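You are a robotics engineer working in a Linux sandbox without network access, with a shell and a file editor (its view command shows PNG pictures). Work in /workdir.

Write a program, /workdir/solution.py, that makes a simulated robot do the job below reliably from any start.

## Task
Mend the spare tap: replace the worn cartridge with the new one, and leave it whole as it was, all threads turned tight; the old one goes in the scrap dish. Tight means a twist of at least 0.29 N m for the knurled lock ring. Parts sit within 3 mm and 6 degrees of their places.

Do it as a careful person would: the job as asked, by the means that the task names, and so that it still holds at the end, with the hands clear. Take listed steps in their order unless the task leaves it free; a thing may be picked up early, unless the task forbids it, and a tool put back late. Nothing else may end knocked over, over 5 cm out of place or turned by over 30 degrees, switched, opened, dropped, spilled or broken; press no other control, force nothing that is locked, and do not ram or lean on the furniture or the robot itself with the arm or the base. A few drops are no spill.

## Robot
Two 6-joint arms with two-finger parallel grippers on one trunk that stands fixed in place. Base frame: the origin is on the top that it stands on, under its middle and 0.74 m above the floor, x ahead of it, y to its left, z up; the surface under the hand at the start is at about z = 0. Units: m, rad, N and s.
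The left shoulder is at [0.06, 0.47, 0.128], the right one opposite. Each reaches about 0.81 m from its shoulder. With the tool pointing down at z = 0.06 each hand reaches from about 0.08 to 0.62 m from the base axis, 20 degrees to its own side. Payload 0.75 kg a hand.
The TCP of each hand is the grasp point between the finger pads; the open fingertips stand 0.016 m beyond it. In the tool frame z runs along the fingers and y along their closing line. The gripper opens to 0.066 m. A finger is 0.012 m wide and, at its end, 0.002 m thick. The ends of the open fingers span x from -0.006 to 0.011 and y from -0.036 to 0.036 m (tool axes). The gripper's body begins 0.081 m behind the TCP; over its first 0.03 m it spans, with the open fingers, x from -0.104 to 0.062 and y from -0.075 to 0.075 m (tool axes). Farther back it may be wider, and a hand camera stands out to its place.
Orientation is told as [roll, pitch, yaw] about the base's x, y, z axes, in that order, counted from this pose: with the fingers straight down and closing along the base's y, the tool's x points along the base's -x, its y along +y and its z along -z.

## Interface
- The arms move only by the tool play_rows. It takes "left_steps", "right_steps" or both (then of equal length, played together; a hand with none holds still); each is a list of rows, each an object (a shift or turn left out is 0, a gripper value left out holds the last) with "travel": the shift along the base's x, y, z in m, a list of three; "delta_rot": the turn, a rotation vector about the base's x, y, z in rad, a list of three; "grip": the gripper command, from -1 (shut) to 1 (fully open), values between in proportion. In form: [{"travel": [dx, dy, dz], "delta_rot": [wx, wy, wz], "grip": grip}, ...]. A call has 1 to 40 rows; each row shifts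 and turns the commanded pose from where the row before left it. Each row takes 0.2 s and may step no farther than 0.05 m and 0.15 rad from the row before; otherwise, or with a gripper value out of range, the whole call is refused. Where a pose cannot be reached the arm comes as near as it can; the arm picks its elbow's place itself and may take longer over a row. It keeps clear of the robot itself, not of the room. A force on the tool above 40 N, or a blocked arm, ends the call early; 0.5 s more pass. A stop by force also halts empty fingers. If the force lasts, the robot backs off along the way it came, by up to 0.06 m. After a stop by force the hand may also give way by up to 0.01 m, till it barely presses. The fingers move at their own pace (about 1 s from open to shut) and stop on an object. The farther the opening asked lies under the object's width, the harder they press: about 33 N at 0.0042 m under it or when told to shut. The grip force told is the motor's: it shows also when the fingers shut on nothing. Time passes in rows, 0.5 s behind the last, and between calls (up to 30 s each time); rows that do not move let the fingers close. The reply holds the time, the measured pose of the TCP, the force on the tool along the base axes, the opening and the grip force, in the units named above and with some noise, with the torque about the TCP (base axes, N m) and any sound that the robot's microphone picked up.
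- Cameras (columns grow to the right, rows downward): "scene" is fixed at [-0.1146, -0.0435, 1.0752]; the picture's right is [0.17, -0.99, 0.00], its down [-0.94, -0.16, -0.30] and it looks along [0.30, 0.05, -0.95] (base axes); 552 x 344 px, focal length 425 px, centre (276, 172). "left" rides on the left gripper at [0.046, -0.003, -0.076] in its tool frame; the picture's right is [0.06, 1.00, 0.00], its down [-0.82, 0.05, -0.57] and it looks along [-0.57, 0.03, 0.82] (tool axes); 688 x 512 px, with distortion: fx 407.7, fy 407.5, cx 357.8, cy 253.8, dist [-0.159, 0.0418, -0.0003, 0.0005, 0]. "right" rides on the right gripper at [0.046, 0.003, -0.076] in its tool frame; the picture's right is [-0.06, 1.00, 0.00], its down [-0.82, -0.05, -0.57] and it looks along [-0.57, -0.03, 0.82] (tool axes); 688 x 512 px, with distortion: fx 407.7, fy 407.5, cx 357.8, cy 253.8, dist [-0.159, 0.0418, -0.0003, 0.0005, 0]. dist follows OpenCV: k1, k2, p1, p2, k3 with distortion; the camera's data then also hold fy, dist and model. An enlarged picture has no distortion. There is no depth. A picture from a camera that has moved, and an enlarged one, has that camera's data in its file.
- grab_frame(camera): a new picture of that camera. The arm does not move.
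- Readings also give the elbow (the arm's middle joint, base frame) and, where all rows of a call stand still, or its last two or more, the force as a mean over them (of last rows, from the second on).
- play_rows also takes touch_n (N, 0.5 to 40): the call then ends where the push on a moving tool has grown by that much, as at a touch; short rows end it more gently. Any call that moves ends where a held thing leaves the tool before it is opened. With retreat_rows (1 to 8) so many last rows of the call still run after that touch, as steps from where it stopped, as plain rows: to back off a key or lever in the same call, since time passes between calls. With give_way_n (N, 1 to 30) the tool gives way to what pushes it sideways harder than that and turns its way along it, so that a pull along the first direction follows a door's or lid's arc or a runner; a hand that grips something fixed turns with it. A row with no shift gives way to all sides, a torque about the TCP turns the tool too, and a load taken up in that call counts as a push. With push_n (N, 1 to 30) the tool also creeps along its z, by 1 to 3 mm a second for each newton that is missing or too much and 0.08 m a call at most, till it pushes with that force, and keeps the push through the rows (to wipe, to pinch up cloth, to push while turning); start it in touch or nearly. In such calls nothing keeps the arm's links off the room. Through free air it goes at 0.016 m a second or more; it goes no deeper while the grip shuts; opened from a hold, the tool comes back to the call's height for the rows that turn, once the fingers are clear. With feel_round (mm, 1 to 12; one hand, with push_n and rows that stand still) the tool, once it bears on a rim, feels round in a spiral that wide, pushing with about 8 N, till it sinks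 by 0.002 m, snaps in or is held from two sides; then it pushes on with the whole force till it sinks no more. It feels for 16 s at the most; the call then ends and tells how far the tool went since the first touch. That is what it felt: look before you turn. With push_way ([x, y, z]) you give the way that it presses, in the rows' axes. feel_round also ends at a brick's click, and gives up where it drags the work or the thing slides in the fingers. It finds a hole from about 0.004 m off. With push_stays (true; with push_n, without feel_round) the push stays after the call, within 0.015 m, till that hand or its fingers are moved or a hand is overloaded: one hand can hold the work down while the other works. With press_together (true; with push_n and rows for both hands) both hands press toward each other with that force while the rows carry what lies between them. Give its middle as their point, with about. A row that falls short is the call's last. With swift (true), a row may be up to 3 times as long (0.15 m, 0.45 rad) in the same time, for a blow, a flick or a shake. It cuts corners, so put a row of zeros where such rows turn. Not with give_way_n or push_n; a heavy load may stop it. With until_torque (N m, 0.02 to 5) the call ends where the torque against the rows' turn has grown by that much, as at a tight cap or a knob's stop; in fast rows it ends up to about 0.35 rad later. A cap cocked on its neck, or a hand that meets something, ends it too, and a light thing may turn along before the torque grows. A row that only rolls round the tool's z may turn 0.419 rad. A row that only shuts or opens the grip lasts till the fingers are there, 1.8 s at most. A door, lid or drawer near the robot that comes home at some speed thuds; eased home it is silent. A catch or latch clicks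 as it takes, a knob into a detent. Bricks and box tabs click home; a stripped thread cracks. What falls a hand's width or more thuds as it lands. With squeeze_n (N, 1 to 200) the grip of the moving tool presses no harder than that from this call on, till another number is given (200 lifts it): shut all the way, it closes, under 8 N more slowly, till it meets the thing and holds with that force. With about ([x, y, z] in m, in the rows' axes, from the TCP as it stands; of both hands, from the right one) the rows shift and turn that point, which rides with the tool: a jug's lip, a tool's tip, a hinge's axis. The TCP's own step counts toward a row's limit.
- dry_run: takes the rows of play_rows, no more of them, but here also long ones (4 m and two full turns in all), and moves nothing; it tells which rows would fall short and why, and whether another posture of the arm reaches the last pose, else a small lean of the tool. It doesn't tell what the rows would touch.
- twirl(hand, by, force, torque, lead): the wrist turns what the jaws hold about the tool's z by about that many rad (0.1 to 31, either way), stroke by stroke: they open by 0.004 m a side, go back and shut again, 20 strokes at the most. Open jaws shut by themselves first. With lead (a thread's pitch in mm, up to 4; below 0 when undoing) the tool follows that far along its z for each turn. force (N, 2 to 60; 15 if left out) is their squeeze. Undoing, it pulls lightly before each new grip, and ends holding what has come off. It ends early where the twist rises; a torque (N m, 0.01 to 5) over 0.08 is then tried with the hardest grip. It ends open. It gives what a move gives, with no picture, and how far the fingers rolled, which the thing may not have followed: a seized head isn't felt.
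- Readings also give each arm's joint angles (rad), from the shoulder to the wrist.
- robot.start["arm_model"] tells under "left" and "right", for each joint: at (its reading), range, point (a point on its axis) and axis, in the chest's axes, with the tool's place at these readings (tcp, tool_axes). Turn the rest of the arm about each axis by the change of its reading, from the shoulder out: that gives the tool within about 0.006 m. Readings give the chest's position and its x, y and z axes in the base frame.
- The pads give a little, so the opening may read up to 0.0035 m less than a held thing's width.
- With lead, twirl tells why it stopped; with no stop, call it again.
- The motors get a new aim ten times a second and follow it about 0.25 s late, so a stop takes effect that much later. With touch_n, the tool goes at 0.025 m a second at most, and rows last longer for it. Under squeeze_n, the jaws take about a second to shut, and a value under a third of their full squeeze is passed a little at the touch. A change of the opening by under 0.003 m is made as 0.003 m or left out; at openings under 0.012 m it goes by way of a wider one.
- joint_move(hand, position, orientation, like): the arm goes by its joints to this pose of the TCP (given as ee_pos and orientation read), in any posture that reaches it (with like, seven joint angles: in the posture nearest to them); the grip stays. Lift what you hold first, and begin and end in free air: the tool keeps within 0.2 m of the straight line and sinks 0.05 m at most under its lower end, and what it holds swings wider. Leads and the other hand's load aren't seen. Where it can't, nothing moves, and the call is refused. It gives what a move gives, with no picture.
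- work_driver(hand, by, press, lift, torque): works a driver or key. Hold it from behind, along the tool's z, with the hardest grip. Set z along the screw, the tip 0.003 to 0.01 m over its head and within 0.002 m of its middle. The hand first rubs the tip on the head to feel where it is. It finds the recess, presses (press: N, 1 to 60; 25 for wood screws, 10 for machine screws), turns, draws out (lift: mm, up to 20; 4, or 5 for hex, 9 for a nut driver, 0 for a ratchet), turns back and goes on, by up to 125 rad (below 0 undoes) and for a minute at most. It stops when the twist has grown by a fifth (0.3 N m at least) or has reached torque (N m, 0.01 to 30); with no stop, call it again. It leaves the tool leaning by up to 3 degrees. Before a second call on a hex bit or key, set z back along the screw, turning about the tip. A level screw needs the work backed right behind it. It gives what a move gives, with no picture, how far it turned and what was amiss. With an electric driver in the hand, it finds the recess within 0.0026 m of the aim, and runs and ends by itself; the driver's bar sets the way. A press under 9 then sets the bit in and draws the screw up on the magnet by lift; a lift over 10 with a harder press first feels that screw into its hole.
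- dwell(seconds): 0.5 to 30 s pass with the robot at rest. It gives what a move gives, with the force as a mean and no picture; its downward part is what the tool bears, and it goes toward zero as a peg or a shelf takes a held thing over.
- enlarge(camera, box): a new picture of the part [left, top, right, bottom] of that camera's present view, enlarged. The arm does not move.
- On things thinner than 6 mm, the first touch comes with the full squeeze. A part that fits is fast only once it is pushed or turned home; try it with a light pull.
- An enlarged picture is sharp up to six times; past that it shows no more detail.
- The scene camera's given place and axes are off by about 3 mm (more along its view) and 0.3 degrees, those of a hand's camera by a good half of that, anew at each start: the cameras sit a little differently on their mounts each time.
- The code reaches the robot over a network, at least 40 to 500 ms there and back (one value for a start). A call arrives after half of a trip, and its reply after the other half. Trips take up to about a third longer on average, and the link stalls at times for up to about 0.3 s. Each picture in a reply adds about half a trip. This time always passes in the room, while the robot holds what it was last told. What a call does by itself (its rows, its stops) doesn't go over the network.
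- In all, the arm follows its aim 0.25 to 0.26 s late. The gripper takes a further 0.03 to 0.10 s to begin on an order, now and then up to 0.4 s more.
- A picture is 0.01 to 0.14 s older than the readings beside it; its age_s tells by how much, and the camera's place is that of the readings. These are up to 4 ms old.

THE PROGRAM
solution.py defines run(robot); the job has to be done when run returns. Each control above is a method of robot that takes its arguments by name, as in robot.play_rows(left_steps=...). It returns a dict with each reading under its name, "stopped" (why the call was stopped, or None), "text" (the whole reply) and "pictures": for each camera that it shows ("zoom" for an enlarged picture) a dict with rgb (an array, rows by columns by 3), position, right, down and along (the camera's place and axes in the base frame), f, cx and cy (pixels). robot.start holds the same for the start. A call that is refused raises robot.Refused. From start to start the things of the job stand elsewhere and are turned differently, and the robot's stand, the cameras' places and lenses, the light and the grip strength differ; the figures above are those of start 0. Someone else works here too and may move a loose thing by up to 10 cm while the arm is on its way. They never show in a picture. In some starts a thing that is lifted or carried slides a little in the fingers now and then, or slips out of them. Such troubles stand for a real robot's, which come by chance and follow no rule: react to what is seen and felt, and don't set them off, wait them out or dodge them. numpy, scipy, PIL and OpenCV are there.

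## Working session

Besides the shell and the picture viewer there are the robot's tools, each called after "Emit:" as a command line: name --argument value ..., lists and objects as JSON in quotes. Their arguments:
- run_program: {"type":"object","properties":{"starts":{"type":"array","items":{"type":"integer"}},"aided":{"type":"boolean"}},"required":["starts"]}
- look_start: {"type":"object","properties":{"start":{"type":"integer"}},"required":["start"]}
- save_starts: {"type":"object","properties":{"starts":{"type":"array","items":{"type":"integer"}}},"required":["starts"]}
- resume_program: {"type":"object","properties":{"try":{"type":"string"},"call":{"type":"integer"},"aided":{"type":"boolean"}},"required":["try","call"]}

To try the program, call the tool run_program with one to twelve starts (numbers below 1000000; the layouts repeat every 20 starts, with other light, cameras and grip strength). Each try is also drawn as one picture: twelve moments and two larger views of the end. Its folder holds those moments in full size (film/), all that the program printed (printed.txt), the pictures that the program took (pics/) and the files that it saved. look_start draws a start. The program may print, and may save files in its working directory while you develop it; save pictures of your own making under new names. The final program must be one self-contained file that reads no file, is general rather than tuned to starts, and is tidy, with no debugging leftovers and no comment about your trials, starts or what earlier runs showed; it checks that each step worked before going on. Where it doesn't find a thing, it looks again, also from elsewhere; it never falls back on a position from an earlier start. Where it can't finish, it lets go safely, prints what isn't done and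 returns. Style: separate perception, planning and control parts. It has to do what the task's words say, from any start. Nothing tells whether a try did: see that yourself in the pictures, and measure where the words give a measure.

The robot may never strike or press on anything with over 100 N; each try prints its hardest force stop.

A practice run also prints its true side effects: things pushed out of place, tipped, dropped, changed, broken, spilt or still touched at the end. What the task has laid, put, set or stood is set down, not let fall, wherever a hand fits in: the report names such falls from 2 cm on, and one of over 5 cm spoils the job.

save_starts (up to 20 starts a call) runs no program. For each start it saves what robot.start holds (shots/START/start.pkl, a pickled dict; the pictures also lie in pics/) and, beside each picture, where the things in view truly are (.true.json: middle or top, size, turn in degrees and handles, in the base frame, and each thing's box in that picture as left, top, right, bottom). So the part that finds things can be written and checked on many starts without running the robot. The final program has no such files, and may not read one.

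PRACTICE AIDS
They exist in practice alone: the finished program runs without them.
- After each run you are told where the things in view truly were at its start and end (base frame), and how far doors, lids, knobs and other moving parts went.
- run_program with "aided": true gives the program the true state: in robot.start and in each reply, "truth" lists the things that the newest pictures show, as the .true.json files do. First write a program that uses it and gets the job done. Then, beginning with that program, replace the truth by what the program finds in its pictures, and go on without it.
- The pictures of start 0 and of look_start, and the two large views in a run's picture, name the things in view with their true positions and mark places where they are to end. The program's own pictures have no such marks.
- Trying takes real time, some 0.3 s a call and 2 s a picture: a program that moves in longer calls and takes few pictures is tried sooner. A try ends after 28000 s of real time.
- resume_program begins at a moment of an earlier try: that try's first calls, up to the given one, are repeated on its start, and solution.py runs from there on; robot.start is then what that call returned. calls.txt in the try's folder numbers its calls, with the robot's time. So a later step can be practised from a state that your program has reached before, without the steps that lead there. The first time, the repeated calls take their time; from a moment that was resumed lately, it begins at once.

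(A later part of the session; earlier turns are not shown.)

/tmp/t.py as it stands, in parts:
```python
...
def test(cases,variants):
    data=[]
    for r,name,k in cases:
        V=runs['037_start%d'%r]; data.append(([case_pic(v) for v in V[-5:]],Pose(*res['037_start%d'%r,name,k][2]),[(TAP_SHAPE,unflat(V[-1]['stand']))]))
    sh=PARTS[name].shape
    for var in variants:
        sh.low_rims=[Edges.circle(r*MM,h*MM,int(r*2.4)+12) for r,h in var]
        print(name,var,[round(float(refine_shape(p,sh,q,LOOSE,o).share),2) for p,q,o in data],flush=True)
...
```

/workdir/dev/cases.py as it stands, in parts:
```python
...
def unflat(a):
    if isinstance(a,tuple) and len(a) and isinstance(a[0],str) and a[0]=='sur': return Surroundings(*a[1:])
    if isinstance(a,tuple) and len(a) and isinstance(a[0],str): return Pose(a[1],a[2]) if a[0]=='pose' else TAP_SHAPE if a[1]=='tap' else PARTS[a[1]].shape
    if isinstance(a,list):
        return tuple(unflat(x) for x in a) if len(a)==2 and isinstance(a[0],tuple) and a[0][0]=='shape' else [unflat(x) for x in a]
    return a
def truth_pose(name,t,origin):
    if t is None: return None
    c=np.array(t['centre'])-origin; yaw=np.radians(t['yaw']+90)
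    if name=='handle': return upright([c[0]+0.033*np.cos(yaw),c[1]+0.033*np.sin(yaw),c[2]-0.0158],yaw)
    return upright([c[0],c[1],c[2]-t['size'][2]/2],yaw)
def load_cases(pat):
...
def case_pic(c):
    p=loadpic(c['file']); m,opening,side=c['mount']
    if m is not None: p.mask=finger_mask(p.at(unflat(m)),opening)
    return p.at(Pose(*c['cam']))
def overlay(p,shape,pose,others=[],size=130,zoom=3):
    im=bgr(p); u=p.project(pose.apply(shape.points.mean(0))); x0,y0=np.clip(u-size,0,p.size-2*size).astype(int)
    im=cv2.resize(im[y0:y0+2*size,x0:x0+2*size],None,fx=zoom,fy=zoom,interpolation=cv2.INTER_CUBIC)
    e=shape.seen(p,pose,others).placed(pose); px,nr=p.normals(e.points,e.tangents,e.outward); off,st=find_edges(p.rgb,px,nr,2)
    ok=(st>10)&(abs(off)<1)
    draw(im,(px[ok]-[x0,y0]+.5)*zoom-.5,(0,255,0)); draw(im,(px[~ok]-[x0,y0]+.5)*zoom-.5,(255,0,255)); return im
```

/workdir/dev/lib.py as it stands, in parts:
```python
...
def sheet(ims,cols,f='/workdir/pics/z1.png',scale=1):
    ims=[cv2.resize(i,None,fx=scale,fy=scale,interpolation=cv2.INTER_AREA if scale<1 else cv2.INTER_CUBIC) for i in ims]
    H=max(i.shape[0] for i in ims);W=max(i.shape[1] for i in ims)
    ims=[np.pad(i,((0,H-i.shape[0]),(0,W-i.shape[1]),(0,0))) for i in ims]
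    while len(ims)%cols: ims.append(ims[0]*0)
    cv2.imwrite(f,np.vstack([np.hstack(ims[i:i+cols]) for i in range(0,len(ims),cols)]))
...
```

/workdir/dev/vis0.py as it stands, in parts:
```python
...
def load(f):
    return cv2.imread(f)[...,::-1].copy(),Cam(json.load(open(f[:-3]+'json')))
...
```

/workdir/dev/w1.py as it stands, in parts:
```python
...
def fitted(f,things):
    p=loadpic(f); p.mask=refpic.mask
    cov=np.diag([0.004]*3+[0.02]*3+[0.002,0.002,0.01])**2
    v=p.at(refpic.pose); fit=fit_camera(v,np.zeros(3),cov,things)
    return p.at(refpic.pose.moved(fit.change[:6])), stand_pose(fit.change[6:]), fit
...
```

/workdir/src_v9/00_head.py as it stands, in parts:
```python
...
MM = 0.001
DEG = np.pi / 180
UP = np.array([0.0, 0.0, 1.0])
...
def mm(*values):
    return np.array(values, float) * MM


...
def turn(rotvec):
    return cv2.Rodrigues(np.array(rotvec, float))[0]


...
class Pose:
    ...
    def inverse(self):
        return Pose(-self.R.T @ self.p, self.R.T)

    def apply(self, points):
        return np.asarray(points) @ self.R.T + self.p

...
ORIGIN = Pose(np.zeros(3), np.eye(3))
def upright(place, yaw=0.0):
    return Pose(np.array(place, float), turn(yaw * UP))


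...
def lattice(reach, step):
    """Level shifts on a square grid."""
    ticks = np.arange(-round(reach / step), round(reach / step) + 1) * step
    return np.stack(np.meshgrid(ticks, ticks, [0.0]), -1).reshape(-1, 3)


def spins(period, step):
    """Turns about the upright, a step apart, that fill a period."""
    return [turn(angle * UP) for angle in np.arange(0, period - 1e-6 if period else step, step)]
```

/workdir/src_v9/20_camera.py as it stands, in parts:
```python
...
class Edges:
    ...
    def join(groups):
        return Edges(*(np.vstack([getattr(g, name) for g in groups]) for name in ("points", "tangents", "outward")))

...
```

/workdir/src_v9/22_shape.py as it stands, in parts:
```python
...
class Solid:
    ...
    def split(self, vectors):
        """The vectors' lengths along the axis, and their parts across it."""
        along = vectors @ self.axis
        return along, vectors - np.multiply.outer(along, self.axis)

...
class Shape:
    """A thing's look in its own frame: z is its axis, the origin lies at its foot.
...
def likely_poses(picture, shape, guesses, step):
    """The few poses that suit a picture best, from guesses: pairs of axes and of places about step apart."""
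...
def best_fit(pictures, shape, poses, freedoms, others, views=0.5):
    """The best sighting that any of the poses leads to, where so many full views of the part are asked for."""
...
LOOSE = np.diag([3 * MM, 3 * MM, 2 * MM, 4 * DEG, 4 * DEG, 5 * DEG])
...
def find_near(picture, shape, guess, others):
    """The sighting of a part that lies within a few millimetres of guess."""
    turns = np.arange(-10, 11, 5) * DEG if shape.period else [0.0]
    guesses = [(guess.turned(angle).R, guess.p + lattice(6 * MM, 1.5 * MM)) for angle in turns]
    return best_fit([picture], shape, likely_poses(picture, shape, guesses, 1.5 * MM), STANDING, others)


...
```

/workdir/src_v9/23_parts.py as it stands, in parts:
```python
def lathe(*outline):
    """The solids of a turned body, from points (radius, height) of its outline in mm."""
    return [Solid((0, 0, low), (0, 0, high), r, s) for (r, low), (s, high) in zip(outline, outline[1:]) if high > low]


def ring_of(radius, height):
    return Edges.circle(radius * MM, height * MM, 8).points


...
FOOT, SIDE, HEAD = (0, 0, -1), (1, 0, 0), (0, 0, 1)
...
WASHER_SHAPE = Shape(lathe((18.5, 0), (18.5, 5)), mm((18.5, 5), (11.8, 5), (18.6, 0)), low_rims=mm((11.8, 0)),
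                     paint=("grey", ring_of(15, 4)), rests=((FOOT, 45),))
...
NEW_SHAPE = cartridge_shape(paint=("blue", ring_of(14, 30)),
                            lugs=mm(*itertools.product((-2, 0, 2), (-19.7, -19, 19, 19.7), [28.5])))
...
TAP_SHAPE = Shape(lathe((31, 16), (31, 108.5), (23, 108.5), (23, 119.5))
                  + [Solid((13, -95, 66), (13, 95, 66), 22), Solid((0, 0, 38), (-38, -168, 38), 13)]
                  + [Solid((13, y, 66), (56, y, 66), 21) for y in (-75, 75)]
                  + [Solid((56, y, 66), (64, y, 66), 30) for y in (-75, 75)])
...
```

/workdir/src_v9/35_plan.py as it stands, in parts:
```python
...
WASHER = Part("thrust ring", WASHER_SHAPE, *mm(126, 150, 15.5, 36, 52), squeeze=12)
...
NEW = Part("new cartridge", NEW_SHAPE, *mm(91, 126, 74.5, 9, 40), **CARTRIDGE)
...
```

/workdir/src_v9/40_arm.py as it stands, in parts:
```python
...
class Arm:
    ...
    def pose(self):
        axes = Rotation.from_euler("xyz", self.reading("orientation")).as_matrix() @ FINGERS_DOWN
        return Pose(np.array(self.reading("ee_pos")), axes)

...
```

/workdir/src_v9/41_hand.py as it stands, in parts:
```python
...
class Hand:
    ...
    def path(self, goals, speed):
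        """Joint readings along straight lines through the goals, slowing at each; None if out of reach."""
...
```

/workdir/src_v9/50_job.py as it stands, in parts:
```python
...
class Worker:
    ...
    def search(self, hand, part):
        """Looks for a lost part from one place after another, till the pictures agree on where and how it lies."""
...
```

```bash
cd /workdir && for r in 052_start641 052_start651; do echo "#### $r"; grep -B12 -A16 "near thrust ring 0\.4" runs/$r/notes.txt | cut -c1-200; tail -14 runs/$r/notes.txt | grep -E "DONE|thrust|lock|Fail"; done; echo; grep -B10 -A14 "near thrust ring 0\.36" runs/054_start717/notes.txt | cut -c1-200; ls runs/052_start641 runs/052_start651
```

```text
#### 052_start641
== 9 put back the thrust ring (call 179, t 427)
  look 180 l at [ 44 285  75] 79 0.95 inn [ 0.2  0.2 -0. ] st [-0.  -1.6  0.1]
    Wnear heat limit ring 0.85 100 [ 45.3 213.6  18.2] err [ 0.3 -0.4 -0.3] (yaw -0)
    Wnear lock ring 0.98 76 [-46.7 304.9   8.8] err [-1.7 -0.1 -0.7] (yaw -121)
    near thrust ring 0.78 100 [ 45.2 285.8  18.3] err [ 0.2 -0.2 -0.2] (yaw -0)
  pick 180 l thrust ring w36 cost 0 [ 45 286  34] yaw -90 pitch -0 roll -0
  placing 183 [  0  -2 142] yaw -90 pitch 0 roll -0 tilt 0 0.1s
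  look 186 l at [  0  -1 199] 73 0.86 inn [-0.2 -0.2  0.4] st [-0.2 -1.3  0.1]
    held thrust ring 0.85 79 [  0.6  -0.2 184.5] err [-0.4 -0.2  2. ] (yaw -0) slide [ 0.4  0.1 -1.2  0.2  1.7 -0.1]
  placing 186 [  0  -2 142] yaw -90 pitch 1 roll -0 tilt 0 0.1s
    lower True calls 187-197 miss [ 0.  -2.3  2.9 -0.7 -0.3  0.2] F [-0. -1.  3.]
  look 200 l at [ -1  -4 192] 98 0.86 inn [-0.6 -0.1  0.2] st [-0.2 -0.8  0.1]
    near thrust ring 0.44 82 [ -1.    0.1 126. ] err [  0.    1.1 -14.5] (yaw 7) truetilt 31
    standing thrust ring 0.25 71 [-233.1  -22.4   -0.2] err [-232.1  -21.4 -140.7] (yaw 7) truetilt 31
== 10 put back the lock ring (call 200, t 480)
  look 202 l at [-43 302  73] 103 0.97 inn [ 0.8 -0.4 -0.7] st [-0.2 -1.5  0.1]
    Wnear handle 0.78 120 [-15.2 163.6   8.4] err [ 0.8 -1.9 -0.8] 0.9
    Wnear cover dome 0.92 101 [-52.7 226.9   8.9] err [-0.7 -1.1 -0.1] (yaw -98)
    near lock ring 0.90 100 [-45.2 303.7   8.8] err [-0.2 -1.3 -0.7] (yaw -121)
  pick 202 l lock ring w50 cost 0 [-45 304  29] yaw -90 pitch -0 roll -0
  placing 206 [  0  -1 138] yaw -90 pitch -0 roll 0 tilt 0 0.1s
  look 208 l at [ -1  -1 202] 83 0.89 inn [-0.2 -0.3  0.6] st [-0.2 -1.3  0.1]
    held lock ring 0.88 82 [ -0.8  -1.  183.5] err [ 0.2 -2.   1. ] (yaw -121) slide [-0.1  0.2 -0.5 -0.2  0.   0. ]
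  placing 208 [  0  -1 138] yaw -90 pitch -0 roll 0 tilt 0 0.1s
    lower True calls 212-214 miss [ 0.1 -0.5  1.3 -0.3 -0.2  0. ] F [ 2. -6.  1.]
  look 216 l at [ -1   0 194] 121 0.88 inn [-0.   0.1 -0. ] st [-0.2 -1.1  0.1]
    near lock ring 0.89 89 [ -0.2  -1.2 118.9] err [-0.2 -1.2  0.4] (yaw -121)
 [222: -8 T0.06 w49.9] [223: -54 T0.08 w49.9] [224: -54 T0.06 w49.9] [225: -54 T0.09 w49.9] [226: -54 T0.07 w49.9]
 [230: -8 T0.05 w48.8] [231: -54 T0.06 w48.8] [232: -54 T0.11 w48.8] [233: -54 T0.08 w48.7] [234: -54 T0.09 w48.7]
== DONE (call 398, t 1057)
   end knurled lock ring [  0.   1. 123.] 139.0 0 [113. 134.]
   end thrust ring [ -1.   2. 128.] -84.0 0 [126. 131.]
#### 052_start651
  look 162 l at [ 45 285  75] 81 0.95 inn [-0.3  0.1 -0.1] st [ 0.3 -2.1  0.1]
    Wnear handle 0.78 46 [-14.9 163.3   8.6] err [ 0.1 -0.7 -0.6] -0.4
    Wnear heat limit ring 0.82 100 [ 46.4 213.3  18.1] err [ 0.4  0.3 -0.4] (yaw -0)
    Wnear lock ring 0.97 74 [-45.4 303.7   8.9] err [-1.4  0.7 -0.6] (yaw -121)
    near thrust ring 0.66 100 [ 45.4 285.5  18.1] err [ 0.4  0.5 -0.4] (yaw -1)
  pick 162 l thrust ring w36 cost 0 [ 45 285  34] yaw -90 pitch -0 roll -0
  placing 165 [  1  -2 142] yaw -90 pitch -0 roll 0 tilt 0 0.1s
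  look 168 l at [  2  -2 201] 75 0.93 inn [ 0.  -0.4 -0.3] st [ 0.  -1.8  0.1]
    held thrust ring 0.79 79 [  1.8  -2.2 186.2] err [-0.2  0.8  1.7] (yaw -0) slide [ 0.1  0.2 -1.2  0.1  2.1 -0.1]
  placing 168 [  0  -2 142] yaw -90 pitch 1 roll 0 tilt 0 0.1s
    lower True calls 173-177 miss [-0.3 -1.2  3.  -0.6 -0.1 -0.1] F [  3. -13.   7.]
  look 180 l at [  0  -2 192] 102 0.89 inn [ 0.1 -0.2 -0.3] st [ 0.  -1.2  0.1]
    near thrust ring 0.47 82 [  0.    0.6 125.9] err [ -1.    2.6 -14.6] (yaw -2) truetilt 30
    standing thrust ring 0.41 63 [-231.1   -7.8    0.5] err [-232.1   -5.8 -140. ] (yaw -2) truetilt 30
== 10 put back the lock ring (call 180, t 413)
  look 182 l at [-44 302  73] 95 0.90 inn [-0.1 -0.6 -0.2] st [-0.1 -2.   0.1]
    Wnear handle 0.65 120 [-14.2 162.2   8.4] err [ 0.8 -1.8 -0.8] -1.8
    Wnear cover dome 0.86 100 [-33.3 234.    8.8] err [-0.3 -1.  -0.2] (yaw -0)
    near lock ring 0.88 101 [-44.1 302.9   8.9] err [-0.1 -0.1 -0.6] (yaw -121)
  pick 182 l lock ring w50 cost 0 [-44 303  29] yaw -90 pitch -0 roll -0
  placing 185 [  0  -2 139] yaw -90 pitch 0 roll -0 tilt 0 0.1s
DROP lock ring row 5 call 186 at [-18. 114. 168.]
Trying again: the left hand was stopped on its way.
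  look 190 l at [ -2 111 217] 199 0.91 inn [-0.5 -0.6  0.3] st [ 0.1 -1.8  0.1]
    fallen lock ring 0.45 76 [ -0.7  -1.9 113.7] err [  26.3 -184.9   73.2] (yaw -118) truetilt 19 1s
  look 192 l at [-50 171 200] 208 0.99 inn [-0.5  0.1 -0.2] st [ 0.  -1.8  0.1]
    fallen lock ring 0.47 142 [ -2.5  -3.5 111.9] err [  24.5 -186.5   71.4] (yaw -118) truetilt 19 3s
  look 194 l at [  0 221 210] 228 0.93 inn [0.  0.2 0.6] st [ 0.2 -1.9  0.1]
    fallen lock ring 0.86 193 [-27.2 185.4  39.7] err [-0.2  2.4 -0.8] (yaw -118) truetilt 19 9s
== DONE (call 329, t 756)
   end knurled lock ring [  1.  -2. 123.] 85.0 0 [113. 134.]
   end thrust ring [  1.  -1. 128.] -94.0 0 [126. 131.]

    Wnear heat limit ring 0.76 100 [ 46.  213.8  18.1] err [-0.  -0.2 -0.4] (yaw -0)
    Wnear lock ring 0.96 73 [-46.6 303.1   8.9] err [-1.6  0.1 -0.6] (yaw -122)
    near thrust ring 0.61 100 [ 44.8 286.   18.2] err [-0.2  1.  -0.3] (yaw -0)
  pick 152 l thrust ring w36 cost 0 [ 45 286  34] yaw -90 pitch -0 roll -0
  placing 155 [  1  -3 143] yaw -90 pitch 0 roll -0 tilt 0 0.1s
  look 158 l at [  1  -3 200] 77 0.94 inn [ 0.1 -0.1 -0.2] st [ 0.3 -1.9  0.1]
    held thrust ring 0.81 79 [  0.9  -2.1 184.9] err [-0.1  0.9  1.4] (yaw -0) slide [-0.3  0.1 -1.5  0.1  2.   0. ]
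  placing 158 [  1  -3 142] yaw -90 pitch 1 roll -0 tilt 0 0.0s
    lower False calls 162-171 miss [-0.4 -1.1  7.  -1.  -0.2 -0.1] F [ 2. -5. 12.]
  look 174 l at [  0  -3 187] 102 0.90 inn [-0.1 -0.2 -0. ] st [ 0.3 -1.2  0.1]
    near thrust ring 0.36 79 [ -1.1   4.1 125.9] err [ -2.1   5.1 -18.6] (yaw 3) truetilt 21
    standing thrust ring 0.35 81 [-235.   -49.6   -0.3] err [-236.   -48.6 -144.8] (yaw 3) truetilt 21
Trying again: the thrust ring is not where it should be.
  look 177 l at [ -1 110 213] 194 0.89 inn [-0.2 -0.2 -0. ] st [ 0.4 -0.8  0.1]
    fallen thrust ring 0.91 86 [  0.9  -3.3 143.6] err [-0.1 -2.3 -0.9] (yaw 3) truetilt 21 1s
  look 179 l at [-50 169 199] 201 0.95 inn [-0.2  0.2 -0. ] st [ 0.3 -1.   0.1]
    fallen thrust ring 0.78 175 [  0.8   0.2 146.8] err [-0.2  1.2  2.3] (yaw 3) truetilt 21 2s
  look 181 l at [ -1  -1 192] 106 0.90 inn [0.7 0.6 0. ] st [ 0.3 -0.7  0.1]
    near thrust ring 0.86 97 [  0.7  -0.  146.4] err [-0.3  1.   1.9] (yaw 3) truetilt 21
  pick 181 l thrust ring w36 cost 3 [  0  -3 161] yaw -93 pitch -1 roll -2
    pull True x1 w 35.7 grip 10.2
  placing 188 [  1   2 141] yaw -90 pitch 20 roll 0 tilt 0 0.1s
  look 190 l at [  1   1 196] 73 0.91 inn [-0.3 -0.1 -0.1] st [ 0.4 -0.8  0.1]
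    held thrust ring 0.79 77 [  1.2  -2.4 180.9] err [ 0.2 -0.4  1.4] (yaw 4) slide [-0.1  0.1  0.2  0.3  0.9 -2. ]
  placing 190 [  1   2 141] yaw -90 pitch 20 roll -0 tilt 0 0.0s
runs/052_start641:
calls.txt
cases.pkl
cp_0.pkl
cp_1.pkl
cp_10.pkl
cp_11.pkl
cp_12.pkl
cp_13.pkl
cp_14.pkl
cp_2.pkl
cp_3.pkl
cp_4.pkl
cp_5.pkl
cp_6.pkl
cp_7.pkl
cp_8.pkl
cp_9.pkl
film
film.png
log.pkl
notes.txt
pics
printed.txt
solution.py
start.pkl

runs/052_start651:
calls.txt
cases.pkl
cp_0.pkl
cp_1.pkl
cp_10.pkl
cp_11.pkl
cp_12.pkl
cp_13.pkl
cp_14.pkl
cp_2.pkl
cp_3.pkl
cp_4.pkl
cp_5.pkl
cp_6.pkl
cp_7.pkl
cp_8.pkl
cp_9.pkl
film
film.png
log.pkl
notes.txt
pics
printed.txt
solution.py
start.pkl
```

```bash
cd /workdir && cat > dev/w2.py <<'EOF'
import glob,re,numpy as np
np.set_printoptions(precision=2,suppress=True,linewidth=200)
N=r' *(-?[\d.]+)'
for part in ('thrust ring','heat limit ring','lock ring','new cartridge','cover dome','handle'):
    rows=[]
    for f in sorted(glob.glob('runs/04[0-9]_*/notes.txt')+glob.glob('runs/05*/notes.txt')):
        L=open(f).read().split('\n')
        for i,l in enumerate(L):
            m=re.search(rf'held {part} (\S+) \d+ \[{N}{N}{N} *\] err \[{N}{N}{N} *\].*slide \[{N}{N}{N}{N}{N}{N} *\]',l)
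            if m and abs(float(m[2]))<8 and abs(float(m[3]))<8 and 'truetilt' not in l:
                k=next((x for x in L[i+1:i+4] if 'lower' in x),None)
                if k:
                    c=re.search(rf'calls (\d+)-(\d+) miss \[{N}{N}{N}',k)
                    rows.append([float(x) for x in m.groups()[4:]]+[int(c[2])-int(c[1]),float(c[3]),float(c[4]),float(c[5])])
    r=np.array(rows); print(part,len(r),'err xyz | slide | ncalls miss'); print('  mean',r.mean(0)); print('  std ',r.std(0)); print('  calls',np.bincount(r[:,9].astype(int)))
    if part=='thrust ring': print(r[r[:,9]>=5])
EOF
python3 dev/w2.py; grep -h "near thrust ring" runs/04*/notes.txt runs/05*/notes.txt | python3 -c "
import sys,re,numpy as np
N=r' *(-?[\d.]+)'
v=[[float(x) for x in m.groups()] for l in sys.stdin if (m:=re.search(rf'near thrust ring (\S+) \d+ \[{N}{N}{N} *\] err \[{N}{N}{N}',l)) and 'truetilt' not in l]
v=np.array(v); t=v[(v[:,3]>100)&(v[:,0]>.55)]; print(len(t),t.mean(0).round(2),t.std(0).round(2))"; python3 - <<'EOF'
import pickle,glob
c=[c for c in pickle.load(open('/workdir/runs/054_start710/cases.pkl','rb')) if c['part']=='thrust ring' and c['truth']]
for x in c: print(x['kind'],x['truth'])
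EOF
```

```text
thrust ring 69 err xyz | slide | ncalls miss
  mean [-0.3   0.2   1.57  0.33  0.11 -1.13  0.04  1.75 -0.04  3.49  0.06 -0.01  2.13]
  std  [0.44 0.5  0.37 0.22 0.06 0.29 0.11 0.49 0.24 1.45 0.53 0.61 0.99]
  calls [ 0  0  0 60  2  0  2  2  1  1  1]
[[-0.3 -0.1  2.1 -0.1  0.1 -1.8 -0.1  2.2 -0.   6.   0.3 -0.   2.9]
 [-0.6  0.2  1.3  0.4  0.1 -1.6 -0.1  2.1  0.1  8.   3.4  0.8  4.5]
 [-0.4 -0.2  2.   0.4  0.1 -1.2  0.2  1.7 -0.1 10.   0.  -2.3  2.9]
 [-0.6  0.4  1.4  0.6  0.  -1.   0.1  1.8 -0.   6.  -0.2 -0.1  2.7]
 [ 0.2  0.1  1.8  0.3  0.1 -1.1  0.3  1.8 -0.1  7.   0.2 -0.2  4.9]
 [-0.1  0.9  1.4 -0.3  0.1 -1.5  0.1  2.   0.   9.  -0.4 -1.1  7. ]
 [ 0.2 -0.4  1.4 -0.1  0.1  0.2  0.3  0.9 -2.   7.  -0.1 -1.2  4.9]]
heat limit ring 65 err xyz | slide | ncalls miss
  mean [-0.42 -0.17  1.34  0.43  0.11 -0.69  0.11  1.28 -0.03  2.2   0.03 -0.1   1.98]
  std  [0.47 0.62 0.36 0.2  0.06 1.12 0.08 0.32 0.06 0.88 0.37 0.39 0.42]
  calls [ 0  0 60  3  0  0  0  2]
lock ring 63 err xyz | slide | ncalls miss
  mean [-0.24 -1.02  0.56  0.07  0.16 -0.66 -0.17  0.22 -0.    2.14 -0.05 -0.18  1.17]
  std  [0.43 0.61 0.37 0.38 0.06 0.28 0.15 0.36 0.05 0.56 0.3  0.53 0.3 ]
  calls [ 0  0 58  3  0  2]
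new cartridge 71 err xyz | slide | ncalls miss
  mean [-0.1   0.7   0.35  0.15 -0.01 -0.49 -0.09  0.32 -0.    4.62 -0.1  -0.01  1.78]
  std  [0.44 0.53 0.85 0.34 0.29 0.86 0.22 0.31 0.3  1.2  0.35 0.44 3.01]
  calls [ 0  0  0  1 49  8  7  3  1  2]
cover dome 62 err xyz | slide | ncalls miss
  mean [-0.42  0.14  0.33 -0.22  0.15  0.07  0.06 -0.08  0.01  3.65 -0.06 -0.2   2.58]
  std  [0.43 0.54 0.32 0.21 0.21 0.73 0.2  0.14 0.05 0.86 0.37 0.34 1.01]
  calls [ 0  0  0 29 31  0  0  1  1]
handle 61 err xyz | slide | ncalls miss
  mean [ 0.39  0.23 -0.29  0.44  0.01 -0.51  0.32  0.2  -0.43  2.41 -0.03 -0.26  1.91]
  std  [0.8  0.63 0.62 0.64 0.18 0.54 0.39 1.05 0.84 0.73 0.42 0.42 0.38]
  calls [ 0  0 41 18  0  1  1]
148 [ 7.3000e-01 -8.0000e-02 -1.2000e+00  1.2615e+02 -2.3000e-01 -4.2000e-01
  6.5000e-01] [0.05 0.45 0.59 0.09 0.35 0.59 0.09]
find_near {'name': 'thrust ring', 'centre': [0.223, 0.03, 0.128], 'size': [0.036, 0.036, 0.005], 'yaw': -90.0, 'tilt': 0, 'foot_top_z': [0.126, 0.131]}
find_held {'name': 'thrust ring', 'centre': [0.268, 0.316, 0.067], 'size': [0.036, 0.036, 0.005], 'yaw': -90.0, 'tilt': 0, 'foot_top_z': [0.065, 0.07]}
find_near {'name': 'thrust ring', 'centre': [0.268, 0.315, 0.021], 'size': [0.036, 0.036, 0.005], 'yaw': -90.0, 'tilt': 0, 'foot_top_z': [0.018, 0.023]}
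find_near {'name': 'thrust ring', 'centre': [0.268, 0.315, 0.021], 'size': [0.036, 0.036, 0.005], 'yaw': -90.0, 'tilt': 0, 'foot_top_z': [0.018, 0.023]}
find_held {'name': 'thrust ring', 'centre': [0.224, 0.027, 0.183], 'size': [0.036, 0.036, 0.005], 'yaw': -90.0, 'tilt': 0, 'foot_top_z': [0.181, 0.186]}
find_near {'name': 'thrust ring', 'centre': [0.223, 0.029, 0.128], 'size': [0.036, 0.036, 0.005], 'yaw': -90.0, 'tilt': 0, 'foot_top_z': [0.126, 0.131]}
```

```bash
cd /workdir && cat > dev/w3.py <<'EOF'
import sys,re,glob,numpy as np
np.set_printoptions(precision=2,suppress=True,linewidth=200)
N=r' *(-?[\d.]+)'
T=''.join(open(f).read() for f in glob.glob('runs/04*/notes.txt')+glob.glob('runs/05*/notes.txt'))
for part in ('worn cartridge','thrust ring','heat limit ring','lock ring','new cartridge','cover dome','handle'):
    a,b=[],[]
    for f in glob.glob('runs/04*/notes.txt')+glob.glob('runs/05*/notes.txt'):
        v=[[float(x) for x in m.groups()] for l in open(f) if (m:=re.search(rf' near {part} (\S+) \d+ \[{N}{N}{N} *\] err \[{N}{N}{N}',l)) and 'truetilt' not in l]
        t=[x for x in v if x[3]>80 and x[0]>.55]; r=[x for x in v if x[3]<80 and x[0]>.55 and abs(x[4])<3 and abs(x[5])<3]
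        a+=t[:1]; b+=r
    a,b=np.array(a),np.array(b); print(part,len(a),'tap first',a.mean(0),a.std(0)[4:],' rest',b.mean(0)[4:])
EOF
python3 dev/w3.py
```

```text
worn cartridge 78 tap first [ 0.76  0.09  0.39 91.32 -0.16  0.86  0.79] [0.35 0.48 0.17]  rest [-0.22 -0.23 -0.23]
thrust ring 80 tap first [  0.72  -0.15  -1.34 126.14  -0.23  -0.78   0.64] [0.35 0.43 0.08]  rest [ 0.05  0.41 -0.37]
heat limit ring 81 tap first [  0.67  -0.38   0.02 134.13  -0.39   0.04   0.63] [0.27 0.27 0.15]  rest [-0.03  0.16 -0.33]
lock ring 81 tap first [  0.87  -0.31   0.49 112.94  -0.31   0.49   0.44] [0.24 0.28 0.06]  rest [-0.07 -0.62 -0.61]
new cartridge 69 tap first [ 0.77  0.1   0.18 91.8  -0.09  0.7   0.79] [0.37 0.48 0.49]  rest [-0.12  0.32 -0.65]
cover dome 83 tap first [  0.91  -0.34  -0.07 108.95  -0.34  -0.07  -0.05] [0.27 0.2  0.07]  rest [-0.22  0.22 -0.09]
handle 85 tap first [  0.81   0.29  -0.64 152.05   0.3   -0.65  -0.17] [0.52 0.3  0.15]  rest [ 0.45  0.09 -0.62]
```

```bash
cd /workdir && cat > dev/w4.py <<'EOF'
exec(open('/workdir/dev/cases.py').read())
rows=[]
for d in sorted(glob.glob('/workdir/runs/04*')+glob.glob('/workdir/runs/05*')):
    if not os.path.exists(d+'/cases.pkl'): continue
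    C=pickle.load(open(d+'/cases.pkl','rb'))
    def first(part,kind,after=0,test=lambda c:True):
        for c in C:
            if c['part']==part and c['kind']==kind and c['n']>after and c['found'] is not None and c['share']>.5 and c['found'][1][2]>0.08 and np.linalg.norm(c['found'][1][:2])<.01 and c['truth'] and test(c): return c
    def stand(c): return unflat(c['args'][-1])[0][1]
    def seat(c): return stand(c).inverse()@unflat(c['found'])
    L,K,W,N=first('heat limit ring','find_near'),first('lock ring','find_near'),first('thrust ring','find_near'),first('new cartridge','find_near')
    if not(L and W and N and K): continue
    H=first('thrust ring','find_held',N['n'])
    if not H: continue
    axis=np.array(N['truth']['centre'])-N['origin']; true=np.array(H['truth']['centre'])-H['origin']
    tool,hold=unflat(H['args'][0]),unflat(H['args'][1]); believed=((tool@hold).p+unflat(H['found']).p)/2
    e=(believed-true)[:2]
    rows.append(np.r_[[ (stand(H)@seat(c)).p[:2]-axis[:2]-e for c in (W,L,K)]+[stand(H).p[:2]-axis[:2]-e]].ravel()*1e3)
r=np.array(rows); print(len(r),'own | limit | lock | stand'); print(r.mean(0)); print(r.std(0))
EOF
OMP_NUM_THREADS=1 python3 dev/w4.py
```

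```text
68 own | limit | lock | stand
[ 0.09 -1.19 -0.1  -0.93  0.01 -0.77  0.1  -1.09]
[0.58 1.96 0.53 1.9  0.53 1.88 0.56 1.88]
```

```bash
cd /workdir && cat >> dev/w4.py <<'EOF'
ok=abs(r).max(1)<4; print(ok.sum()); print(r[ok].mean(0)); print(r[ok].std(0))
EOF
OMP_NUM_THREADS=1 python3 dev/w4.py
```

```text
68 own | limit | lock | stand
[ 0.09 -1.19 -0.1  -0.93  0.01 -0.77  0.1  -1.09]
[0.58 1.96 0.53 1.9  0.53 1.88 0.56 1.88]
67
[ 0.1  -0.97 -0.09 -0.71  0.02 -0.56  0.11 -0.87]
[0.59 0.7  0.53 0.64 0.53 0.62 0.55 0.63]
```

```bash
cd /workdir && cat > dev/w5.py <<'EOF'
exec(open('/workdir/dev/cases.py').read())
R=collections.defaultdict(list)
for d in sorted(glob.glob('/workdir/runs/04*')+glob.glob('/workdir/runs/05*')):
    if not os.path.exists(d+'/cases.pkl'): continue
    C=pickle.load(open(d+'/cases.pkl','rb'))
    def first(part,kind,after=0):
        for c in C:
            if c['part']==part and c['kind']==kind and c['n']>after and c['found'] is not None and c['share']>.5 and c['found'][1][2]>0.08 and np.linalg.norm(c['found'][1][:2])<.01 and c['truth']: return c
    def stand(c): return unflat(c['args'][-1])[0][1]
    def seat(c): return stand(c).inverse()@unflat(c['found'])
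    def tr(c): return truth_pose(c['part'],c['truth'],c['origin']).p
    for part in ('new cartridge','thrust ring','lock ring','heat limit ring','cover dome','handle'):
        W=first('worn cartridge' if part=='new cartridge' else part,'find_near')
        if not W: continue
        H=first(part,'find_held',W['n']); E=H and first(part,'find_near',H['n'])
        if not E: continue
        tool,hold=unflat(H['args'][0]),unflat(H['args'][1]); believed=((tool@hold).p+unflat(H['found']).p)/2
        e=(believed-tr(H))[:2]; tgt=(stand(H)@seat(W)).p[:2]
        R[part].append(1e3*np.r_[tgt-tr(E)[:2]-e, e, (unflat(W['found']).p-tr(W))[:2], (stand(H).p-stand(W).p)[:2], (tr(E)-tr(W))[:2], stand(W).p[:2]-tr(W)[:2]])
print('miss vs end place | held err | seat err | stand est. change | true change | stand est - truth')
for k,r in R.items():
    r=np.array(r); r=r[abs(r).max(1)<4]; print(k,len(r)); print('  ',r.mean(0)); print('  ',r.std(0))
EOF
OMP_NUM_THREADS=1 python3 dev/w5.py
```

```text
miss vs end place | held err | seat err | stand est. change | true change | stand est - truth
new cartridge 69
   [ 0.03 -0.13 -0.11  0.73 -0.16  0.87 -0.03 -0.11 -0.1   0.16 -0.31  1.32]
   [0.57 0.64 0.45 0.5  0.35 0.44 0.06 0.16 0.51 0.58 0.49 0.51]
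thrust ring 66
   [-0.05 -0.28 -0.35  0.04 -0.24 -0.8   0.06  0.09  0.21 -0.47 -0.23 -0.71]
   [0.49 0.73 0.43 0.52 0.36 0.4  0.06 0.23 0.44 0.66 0.46 0.53]
lock ring 68
   [ 0.05  0.35 -0.31 -1.04 -0.3   0.46  0.09 -1.43  0.04 -0.28 -0.21  0.14]
   [0.35 0.49 0.42 0.61 0.23 0.28 0.11 0.48 0.21 0.45 0.1  0.22]
heat limit ring 64
   [-0.02  0.07 -0.49 -0.38 -0.38  0.04 -0.04 -0.6   0.09 -0.25 -0.19 -0.11]
   [0.56 0.56 0.45 0.65 0.28 0.27 0.22 0.46 0.52 0.87 0.12 0.19]
cover dome 63
   [-0.08  0.06 -0.5   0.23 -0.34 -0.07 -0.05 -0.05  0.19 -0.4  -0.17 -0.43]
   [0.48 0.56 0.43 0.58 0.28 0.2  0.2  0.47 0.47 0.88 0.1  0.16]
handle 61
   [-0.01  0.41  0.61  0.17  0.29 -0.66  0.    0.9  -0.3  -0.35 -0.06 -0.98]
   [0.53 0.58 0.64 0.62 0.5  0.29 0.23 0.46 0.52 0.94 0.18 0.18]
```

```bash
cd /workdir && cat > dev/w6.py <<'EOF'
exec(open('/workdir/dev/cases.py').read())
cs=[c for p in ('053','054','052','051','050') for c in load_cases(p) if c['part']=='thrust ring' and c['share']>.6 and c['truth'] and c['truth']['tilt']<2]
tap=[c for c in cs if c['kind']=='find_near' and c['found'][1][2]>.1]; peg=[c for c in cs if c['kind']=='find_near' and c['found'][1][2]<.1]; held=[c for c in cs if c['kind']=='find_held' and c['found'][1][2]>.1]
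ims=[]
for c in (tap[0],tap[5],tap[10],peg[0],held[0],held[3]):
    p=case_pic(c); others=unflat(c['args'][-1]); ims.append(overlay(p,WASHER_SHAPE,unflat(c['found']),others,85,3))
sheet(ims,3)
EOF
OMP_NUM_THREADS=1 python3 dev/w6.py
```

```text
(no output)
```

View /workdir/pics/z1.png

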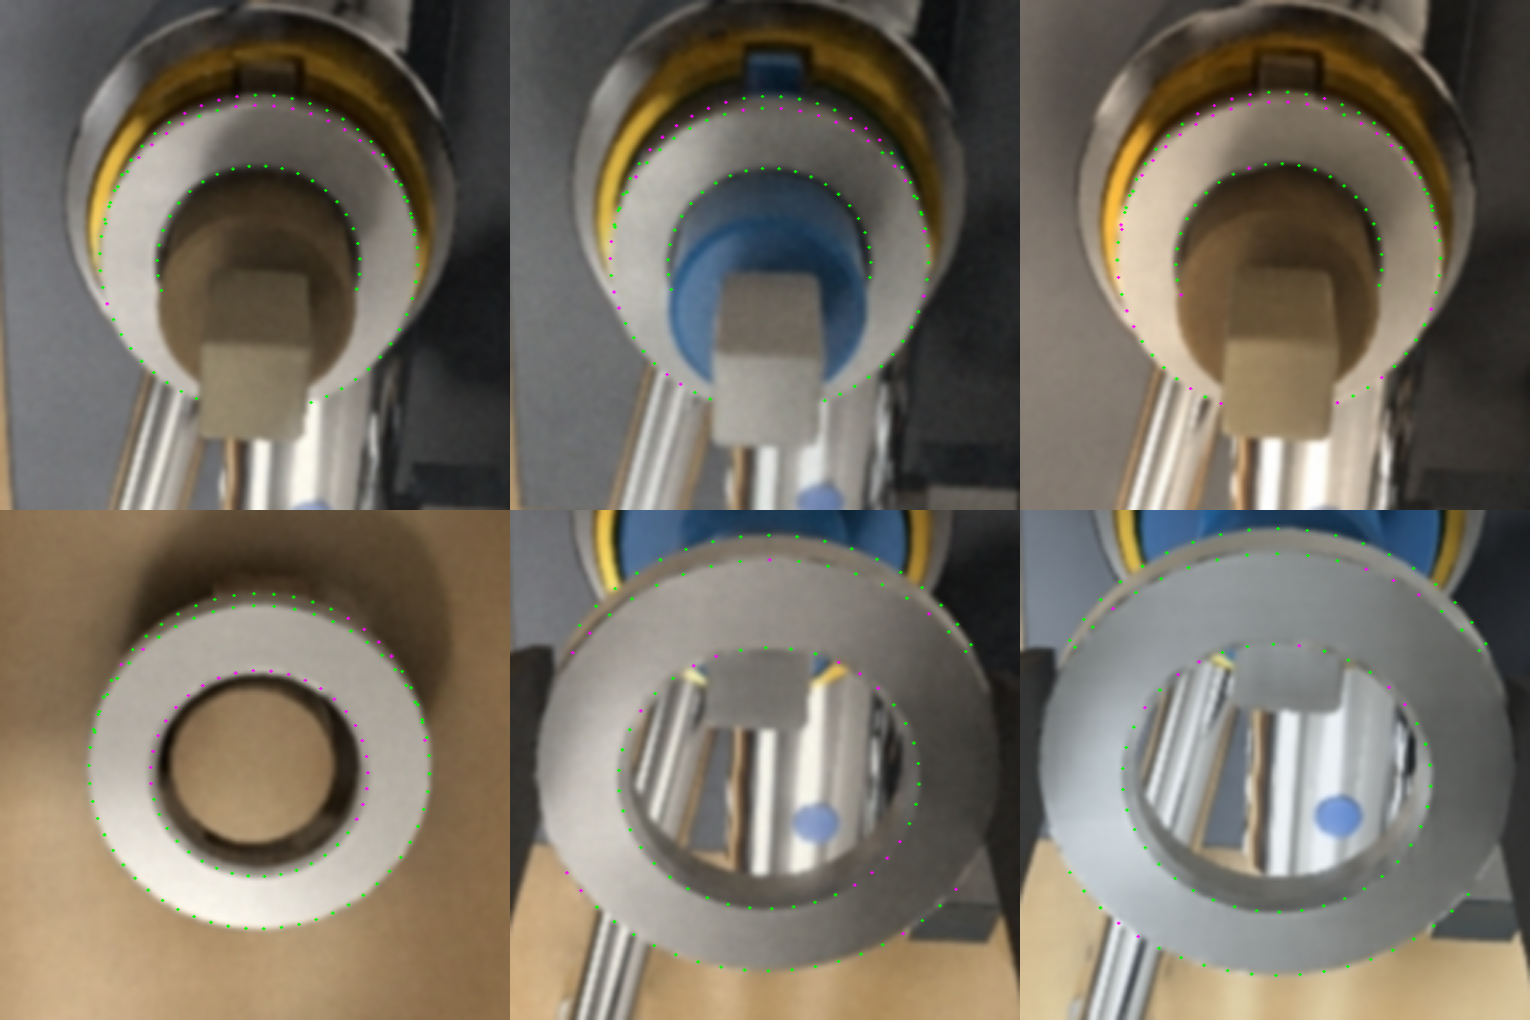

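```bash
cd /workdir && cat > dev/w7.py <<'EOF'
exec(open('/workdir/dev/cases.py').read())
cs=[c for p in ('04','05') for c in load_cases(p) if c['part']=='thrust ring' and c['truth'] and c['kind'] in('find_near','find_held') and c['found'] is not None]
good=[c for c in cs if c['share']>.55 and c['truth']['tilt']<2]
G=dict(tap=[c for c in good if c['kind']=='find_near' and c['found'][1][2]>.1][::3],
       peg=[c for c in good if c['kind']=='find_near' and .016<c['found'][1][2]<.02][::4],
       held=[c for c in good if c['kind']=='find_held' and c['found'][1][2]>.1 and np.linalg.norm(c['found'][1][:2])<.01][::2])
G['bad']=[c for c in cs if c['kind']=='find_near' and c['found'][1][2]>.1 and .3<c['share']<.5]
P={k:[(case_pic(c),unflat(c['args']),truth_pose(c['part'],c['truth'],c['origin'])) for c in v] for k,v in G.items()}
pickle.dump({k:[(c['file'],c['run']) for c in v] for k,v in G.items()},open('/tmp/wg.pkl','wb'))
def shape(*rims): return Shape(lathe((18.5, 0), (18.5, 5)), mm(*rims), low_rims=mm((11.8, 0)),paint=("grey", ring_of(15, 4)), rests=((FOOT, 45),))
V=[((18.5, 5), (11.8, 5), (18.6, 0)),((18.5, 5), (11.3, 5), (18.6, 0)),((18.5, 5), (11.5, 5), (18.6, 0)),((18.7, 5), (11.5, 5), (18.7, 0)),((18.7, 5), (11.3, 5), (18.7, 0)),((18.7, 4.6), (11.4, 4.6), (18.7, 0)),((18.7, 5), (11.8, 5), (18.7, 0))]
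if len(sys.argv)>1: V=eval(sys.argv[1])
for v in V:
    S=shape(*v); print(v)
    for k,L in P.items():
        r=[]
        for p,a,t in L:
            s=(find_held if k=='held' else find_near)(p,S,*a); r.append(np.r_[s.share,(s.pose.p-t.p)*1e3-[0,0,.5],np.degrees(s.pose.tilt)])
        r=np.array(r); print('  ',k,len(r),'share',np.sort(r[:,0])[[0,len(r)//10,len(r)//2,-1]],'err',r.mean(0)[1:],'sd',r.std(0)[1:4])
EOF
time OMP_NUM_THREADS=1 python3 dev/w7.py
```

```text
((18.5, 5), (11.8, 5), (18.6, 0))
   tap 50 share [0.58 0.64 0.73 0.82] err [-0.23 -0.42  0.13  0.06] sd [0.32 0.68 0.1 ]
   peg 38 share [0.57 0.65 0.75 0.82] err [ 0.12  0.37 -0.86  0.04] sd [0.31 0.49 0.07]
   held 35 share [0.72 0.77 0.82 0.89] err [-0.25  0.21  1.1   1.85] sd [0.39 0.45 0.31]
   bad 5 share [0.36 0.36 0.44 0.47] err [ -0.5    1.24 -11.8    0.03] sd [0.97 2.51 5.82]
((18.5, 5), (11.3, 5), (18.6, 0))
   tap 50 share [0.38 0.45 0.56 0.65] err [-0.23 -0.36  0.15  0.1 ] sd [0.33 0.64 0.09]
   peg 38 share [0.68 0.73 0.78 0.84] err [ 0.13  0.41 -0.94  0.04] sd [0.32 0.48 0.08]
   held 35 share [0.57 0.59 0.64 0.77] err [-0.14 -0.15  0.26  0.7 ] sd [0.42 0.48 0.41]
   bad 5 share [0.38 0.38 0.46 0.49] err [ -0.47   1.45 -11.82   0.04] sd [1.   2.55 5.78]
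((18.5, 5), (11.5, 5), (18.6, 0))
   tap 50 share [0.41 0.47 0.64 0.77] err [-0.21 -0.31  0.17  0.11] sd [0.33 0.64 0.11]
   peg 38 share [0.69 0.73 0.79 0.88] err [ 0.13  0.34 -0.84  0.04] sd [0.31 0.48 0.08]
   held 35 share [0.57 0.59 0.64 0.75] err [-0.23  0.17  1.09  1.58] sd [0.4  0.47 0.4 ]
   bad 5 share [0.43 0.43 0.46 0.49] err [ -0.46   1.31 -11.79   0.03] sd [0.98 2.56 5.81]
((18.7, 5), (11.5, 5), (18.7, 0))
   tap 50 share [0.57 0.65 0.74 0.81] err [-0.23 -0.27  0.09  0.11] sd [0.32 0.66 0.07]
   peg 38 share [0.71 0.72 0.77 0.86] err [ 0.14  0.32 -1.02  0.09] sd [0.31 0.48 0.05]
   held 35 share [0.48 0.56 0.6  0.67] err [-0.18 -0.03  0.57  2.06] sd [0.38 0.44 0.45]
   bad 5 share [0.39 0.39 0.46 0.49] err [ -0.2    1.23 -11.81   0.05] sd [1.08 2.67 5.81]
((18.7, 5), (11.3, 5), (18.7, 0))
   tap 50 share [0.57 0.6  0.63 0.68] err [-0.24 -0.29  0.08  0.1 ] sd [0.33 0.64 0.07]
   peg 38 share [0.77 0.8  0.87 0.95] err [ 0.12  0.45 -1.    0.03] sd [0.31 0.47 0.05]
   held 35 share [0.52 0.58 0.63 0.75] err [-0.13 -0.38 -0.35  0.96] sd [0.41 0.46 0.41]
   bad 5 share [0.25 0.25 0.45 0.47] err [ -0.08   1.07 -11.79   0.06] sd [0.65 2.72 5.81]
((18.7, 4.6), (11.4, 4.6), (18.7, 0))
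   tap 50 share [0.64 0.7  0.75 0.81] err [-0.21 -0.48  0.12  0.06] sd [0.32 0.65 0.06]
   peg 38 share [0.84 0.87 0.9  0.99] err [ 0.13  0.28 -1.    0.05] sd [0.32 0.48 0.06]
   held 35 share [0.66 0.67 0.8  0.93] err [-0.22 -0.22  0.16  2.81] sd [0.42 0.67 1.26]
   bad 5 share [0.42 0.42 0.54 0.59] err [ -0.29   2.36 -11.81   0.04] sd [1.04 2.83 5.78]
((18.7, 5), (11.8, 5), (18.7, 0))
   tap 50 share [0.77 0.78 0.81 0.88] err [-0.24 -0.37  0.08  0.06] sd [0.33 0.67 0.07]
   peg 38 share [0.63 0.66 0.76 0.88] err [ 0.13  0.31 -1.02  0.12] sd [0.31 0.5  0.07]
   held 35 share [0.74 0.76 0.8  0.89] err [-0.25  0.13  0.96  2.64] sd [0.39 0.45 0.31]
   bad 5 share [0.39 0.39 0.45 0.47] err [ -0.19   1.11 -11.77   0.04] sd [0.55 2.67 5.81]
real	1m9.642s
user	1m7.754s
sys	0m1.112s
```

```bash
cd /workdir && cat > dev/w8.py <<'EOF'
exec(open('/workdir/dev/w1.py').read().split("if __name__")[0])
W2=Shape(lathe((18.5, 0), (18.5, 5)), mm((18.7, 5), (11.8, 5), (18.7, 0)), low_rims=mm((11.8, 0)),paint=("grey", ring_of(15, 4)), rests=((FOOT, 45),))
def threaded2(picture, shape, foot, reach, step):
    level = foot + shape.middle + lattice(6 * MM, 3 * MM)
    middles = np.vstack([level + mm(0, 0, rise) for rise in range(0, 46, 4)])
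    leans = [turn(lean) for lean in lattice(reach * DEG, step * DEG) if np.linalg.norm(lean) < (reach+4) * DEG]
    guesses = [(lean @ spin, middles - lean @ shape.middle) for lean in leans for spin in spins(shape.period, 12 * DEG)]
    return likely_poses(picture, shape, guesses, 3 * MM)
L=[]
for c in [c for p in ('052','054') for c in load_cases(p) if c['part']=='thrust ring' and c['kind']=='find_near' and c['found'] is not None and c['found'][1][2]>.1 and .3<c['share']<.5]:
    o=unflat(c['args'][-1]); L.append((c['run'],case_pic(c),o,c['truth']['tilt']))
things=[(TAP_SHAPE,ORIGIN),(NEW_SHAPE,upright(NEW.seat*UP)),(WASHER_SHAPE,upright(WASHER.seat*UP))]
p,stand,fit=fitted('/workdir/runs/055_start806/pics/200_left.png',things); L.append(('806',p,[(TAP_SHAPE,stand),(NEW_SHAPE,stand@upright(NEW.seat*UP))],'?'))
ims=[]
for name,p,o,tilt in L:
    print(name,tilt,'near %.2f'%find_near(p,W2,o[0][1]@upright(WASHER.seat*UP),o).share)
    for reach,step in((24,12),(36,12),(30,10),(30,15)):
        t=best_fit([p],W2,threaded2(p,W2,o[0][1].apply(WASHER.seat*UP),reach,step),LOOSE,o); print('   ',reach,step,'%.2f'%t.share,t.pose.p*1e3,'%.0f'%np.degrees(t.pose.tilt),t.pose.R[:2,2])
        if (reach,step)==(30,10): ims.append(overlay(p,W2,t.pose,o,85,2))
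sheet(ims,3)
EOF
OMP_NUM_THREADS=1 python3 dev/w8.py
```

```text
dict_keys(['n', 'kind', 'part', 'cam', 'mount', 'args', 'found', 'share', 'views', 'truth', 'origin', 'file', 'run'])
[-0.    0.05  0.27] /workdir/runs/054_start710/pics/194_left.png
052_start641 31 near 0.48
    24 12 0.46 [ -0.74   2.15 138.97] 4 [-0.03  0.06]
    36 12 0.46 [ -0.74   2.15 138.97] 4 [-0.03  0.06]
    30 10 0.51 [ -0.42   1.7  128.12] 8 [-0.08 -0.11]
    30 15 0.46 [ -0.74   2.15 138.97] 4 [-0.03  0.06]
052_start651 30 near 0.44
    24 12 0.43 [  0.29   4.98 146.32] 11 [ 0.16 -0.1 ]
    36 12 0.43 [  0.29   4.98 146.32] 11 [ 0.16 -0.1 ]
    30 10 0.41 [  0.12   4.28 145.04] 7 [-0.08 -0.08]
    30 15 0.47 [  2.11   4.14 139.81] 20 [-0.3  -0.16]
054_start702 0 near 0.47
    24 12 0.77 [  0.17  -2.01 130.61] 2 [0.03 0.03]
    36 12 0.77 [  0.17  -2.01 130.61] 2 [0.03 0.03]
    30 10 0.77 [  0.25  -2.14 130.52] 3 [0.01 0.04]
    30 15 0.77 [  0.34  -2.03 130.73] 2 [-0.03  0.02]
054_start717 21 near 0.39
    24 12 0.81 [  0.68  -0.75 145.31] 22 [-0.05 -0.37]
    36 12 0.81 [  0.68  -0.75 145.31] 22 [-0.05 -0.37]
    30 10 0.81 [  0.68  -0.76 145.28] 22 [-0.05 -0.37]
    30 15 0.82 [  0.68  -0.71 145.37] 22 [-0.05 -0.37]
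054_start717 0 near 0.46
    24 12 0.80 [  0.92  -1.43 130.89] 2 [0.01 0.03]
    36 12 0.80 [  0.92  -1.43 130.89] 2 [0.01 0.03]
    30 10 0.80 [  0.92  -1.43 130.89] 2 [0.01 0.03]
    30 15 0.80 [  0.92  -1.43 130.89] 2 [0.01 0.03]
806 ? near 0.46
    24 12 0.49 [  0.73   3.62 129.66] 18 [-0.21 -0.22]
    36 12 0.49 [  0.73   3.62 129.66] 18 [-0.21 -0.22]
    30 10 0.48 [  0.72   3.61 129.59] 17 [-0.21 -0.22]
    30 15 0.49 [ -0.28   3.7  141.08] 11 [-0.19 -0.03]
```

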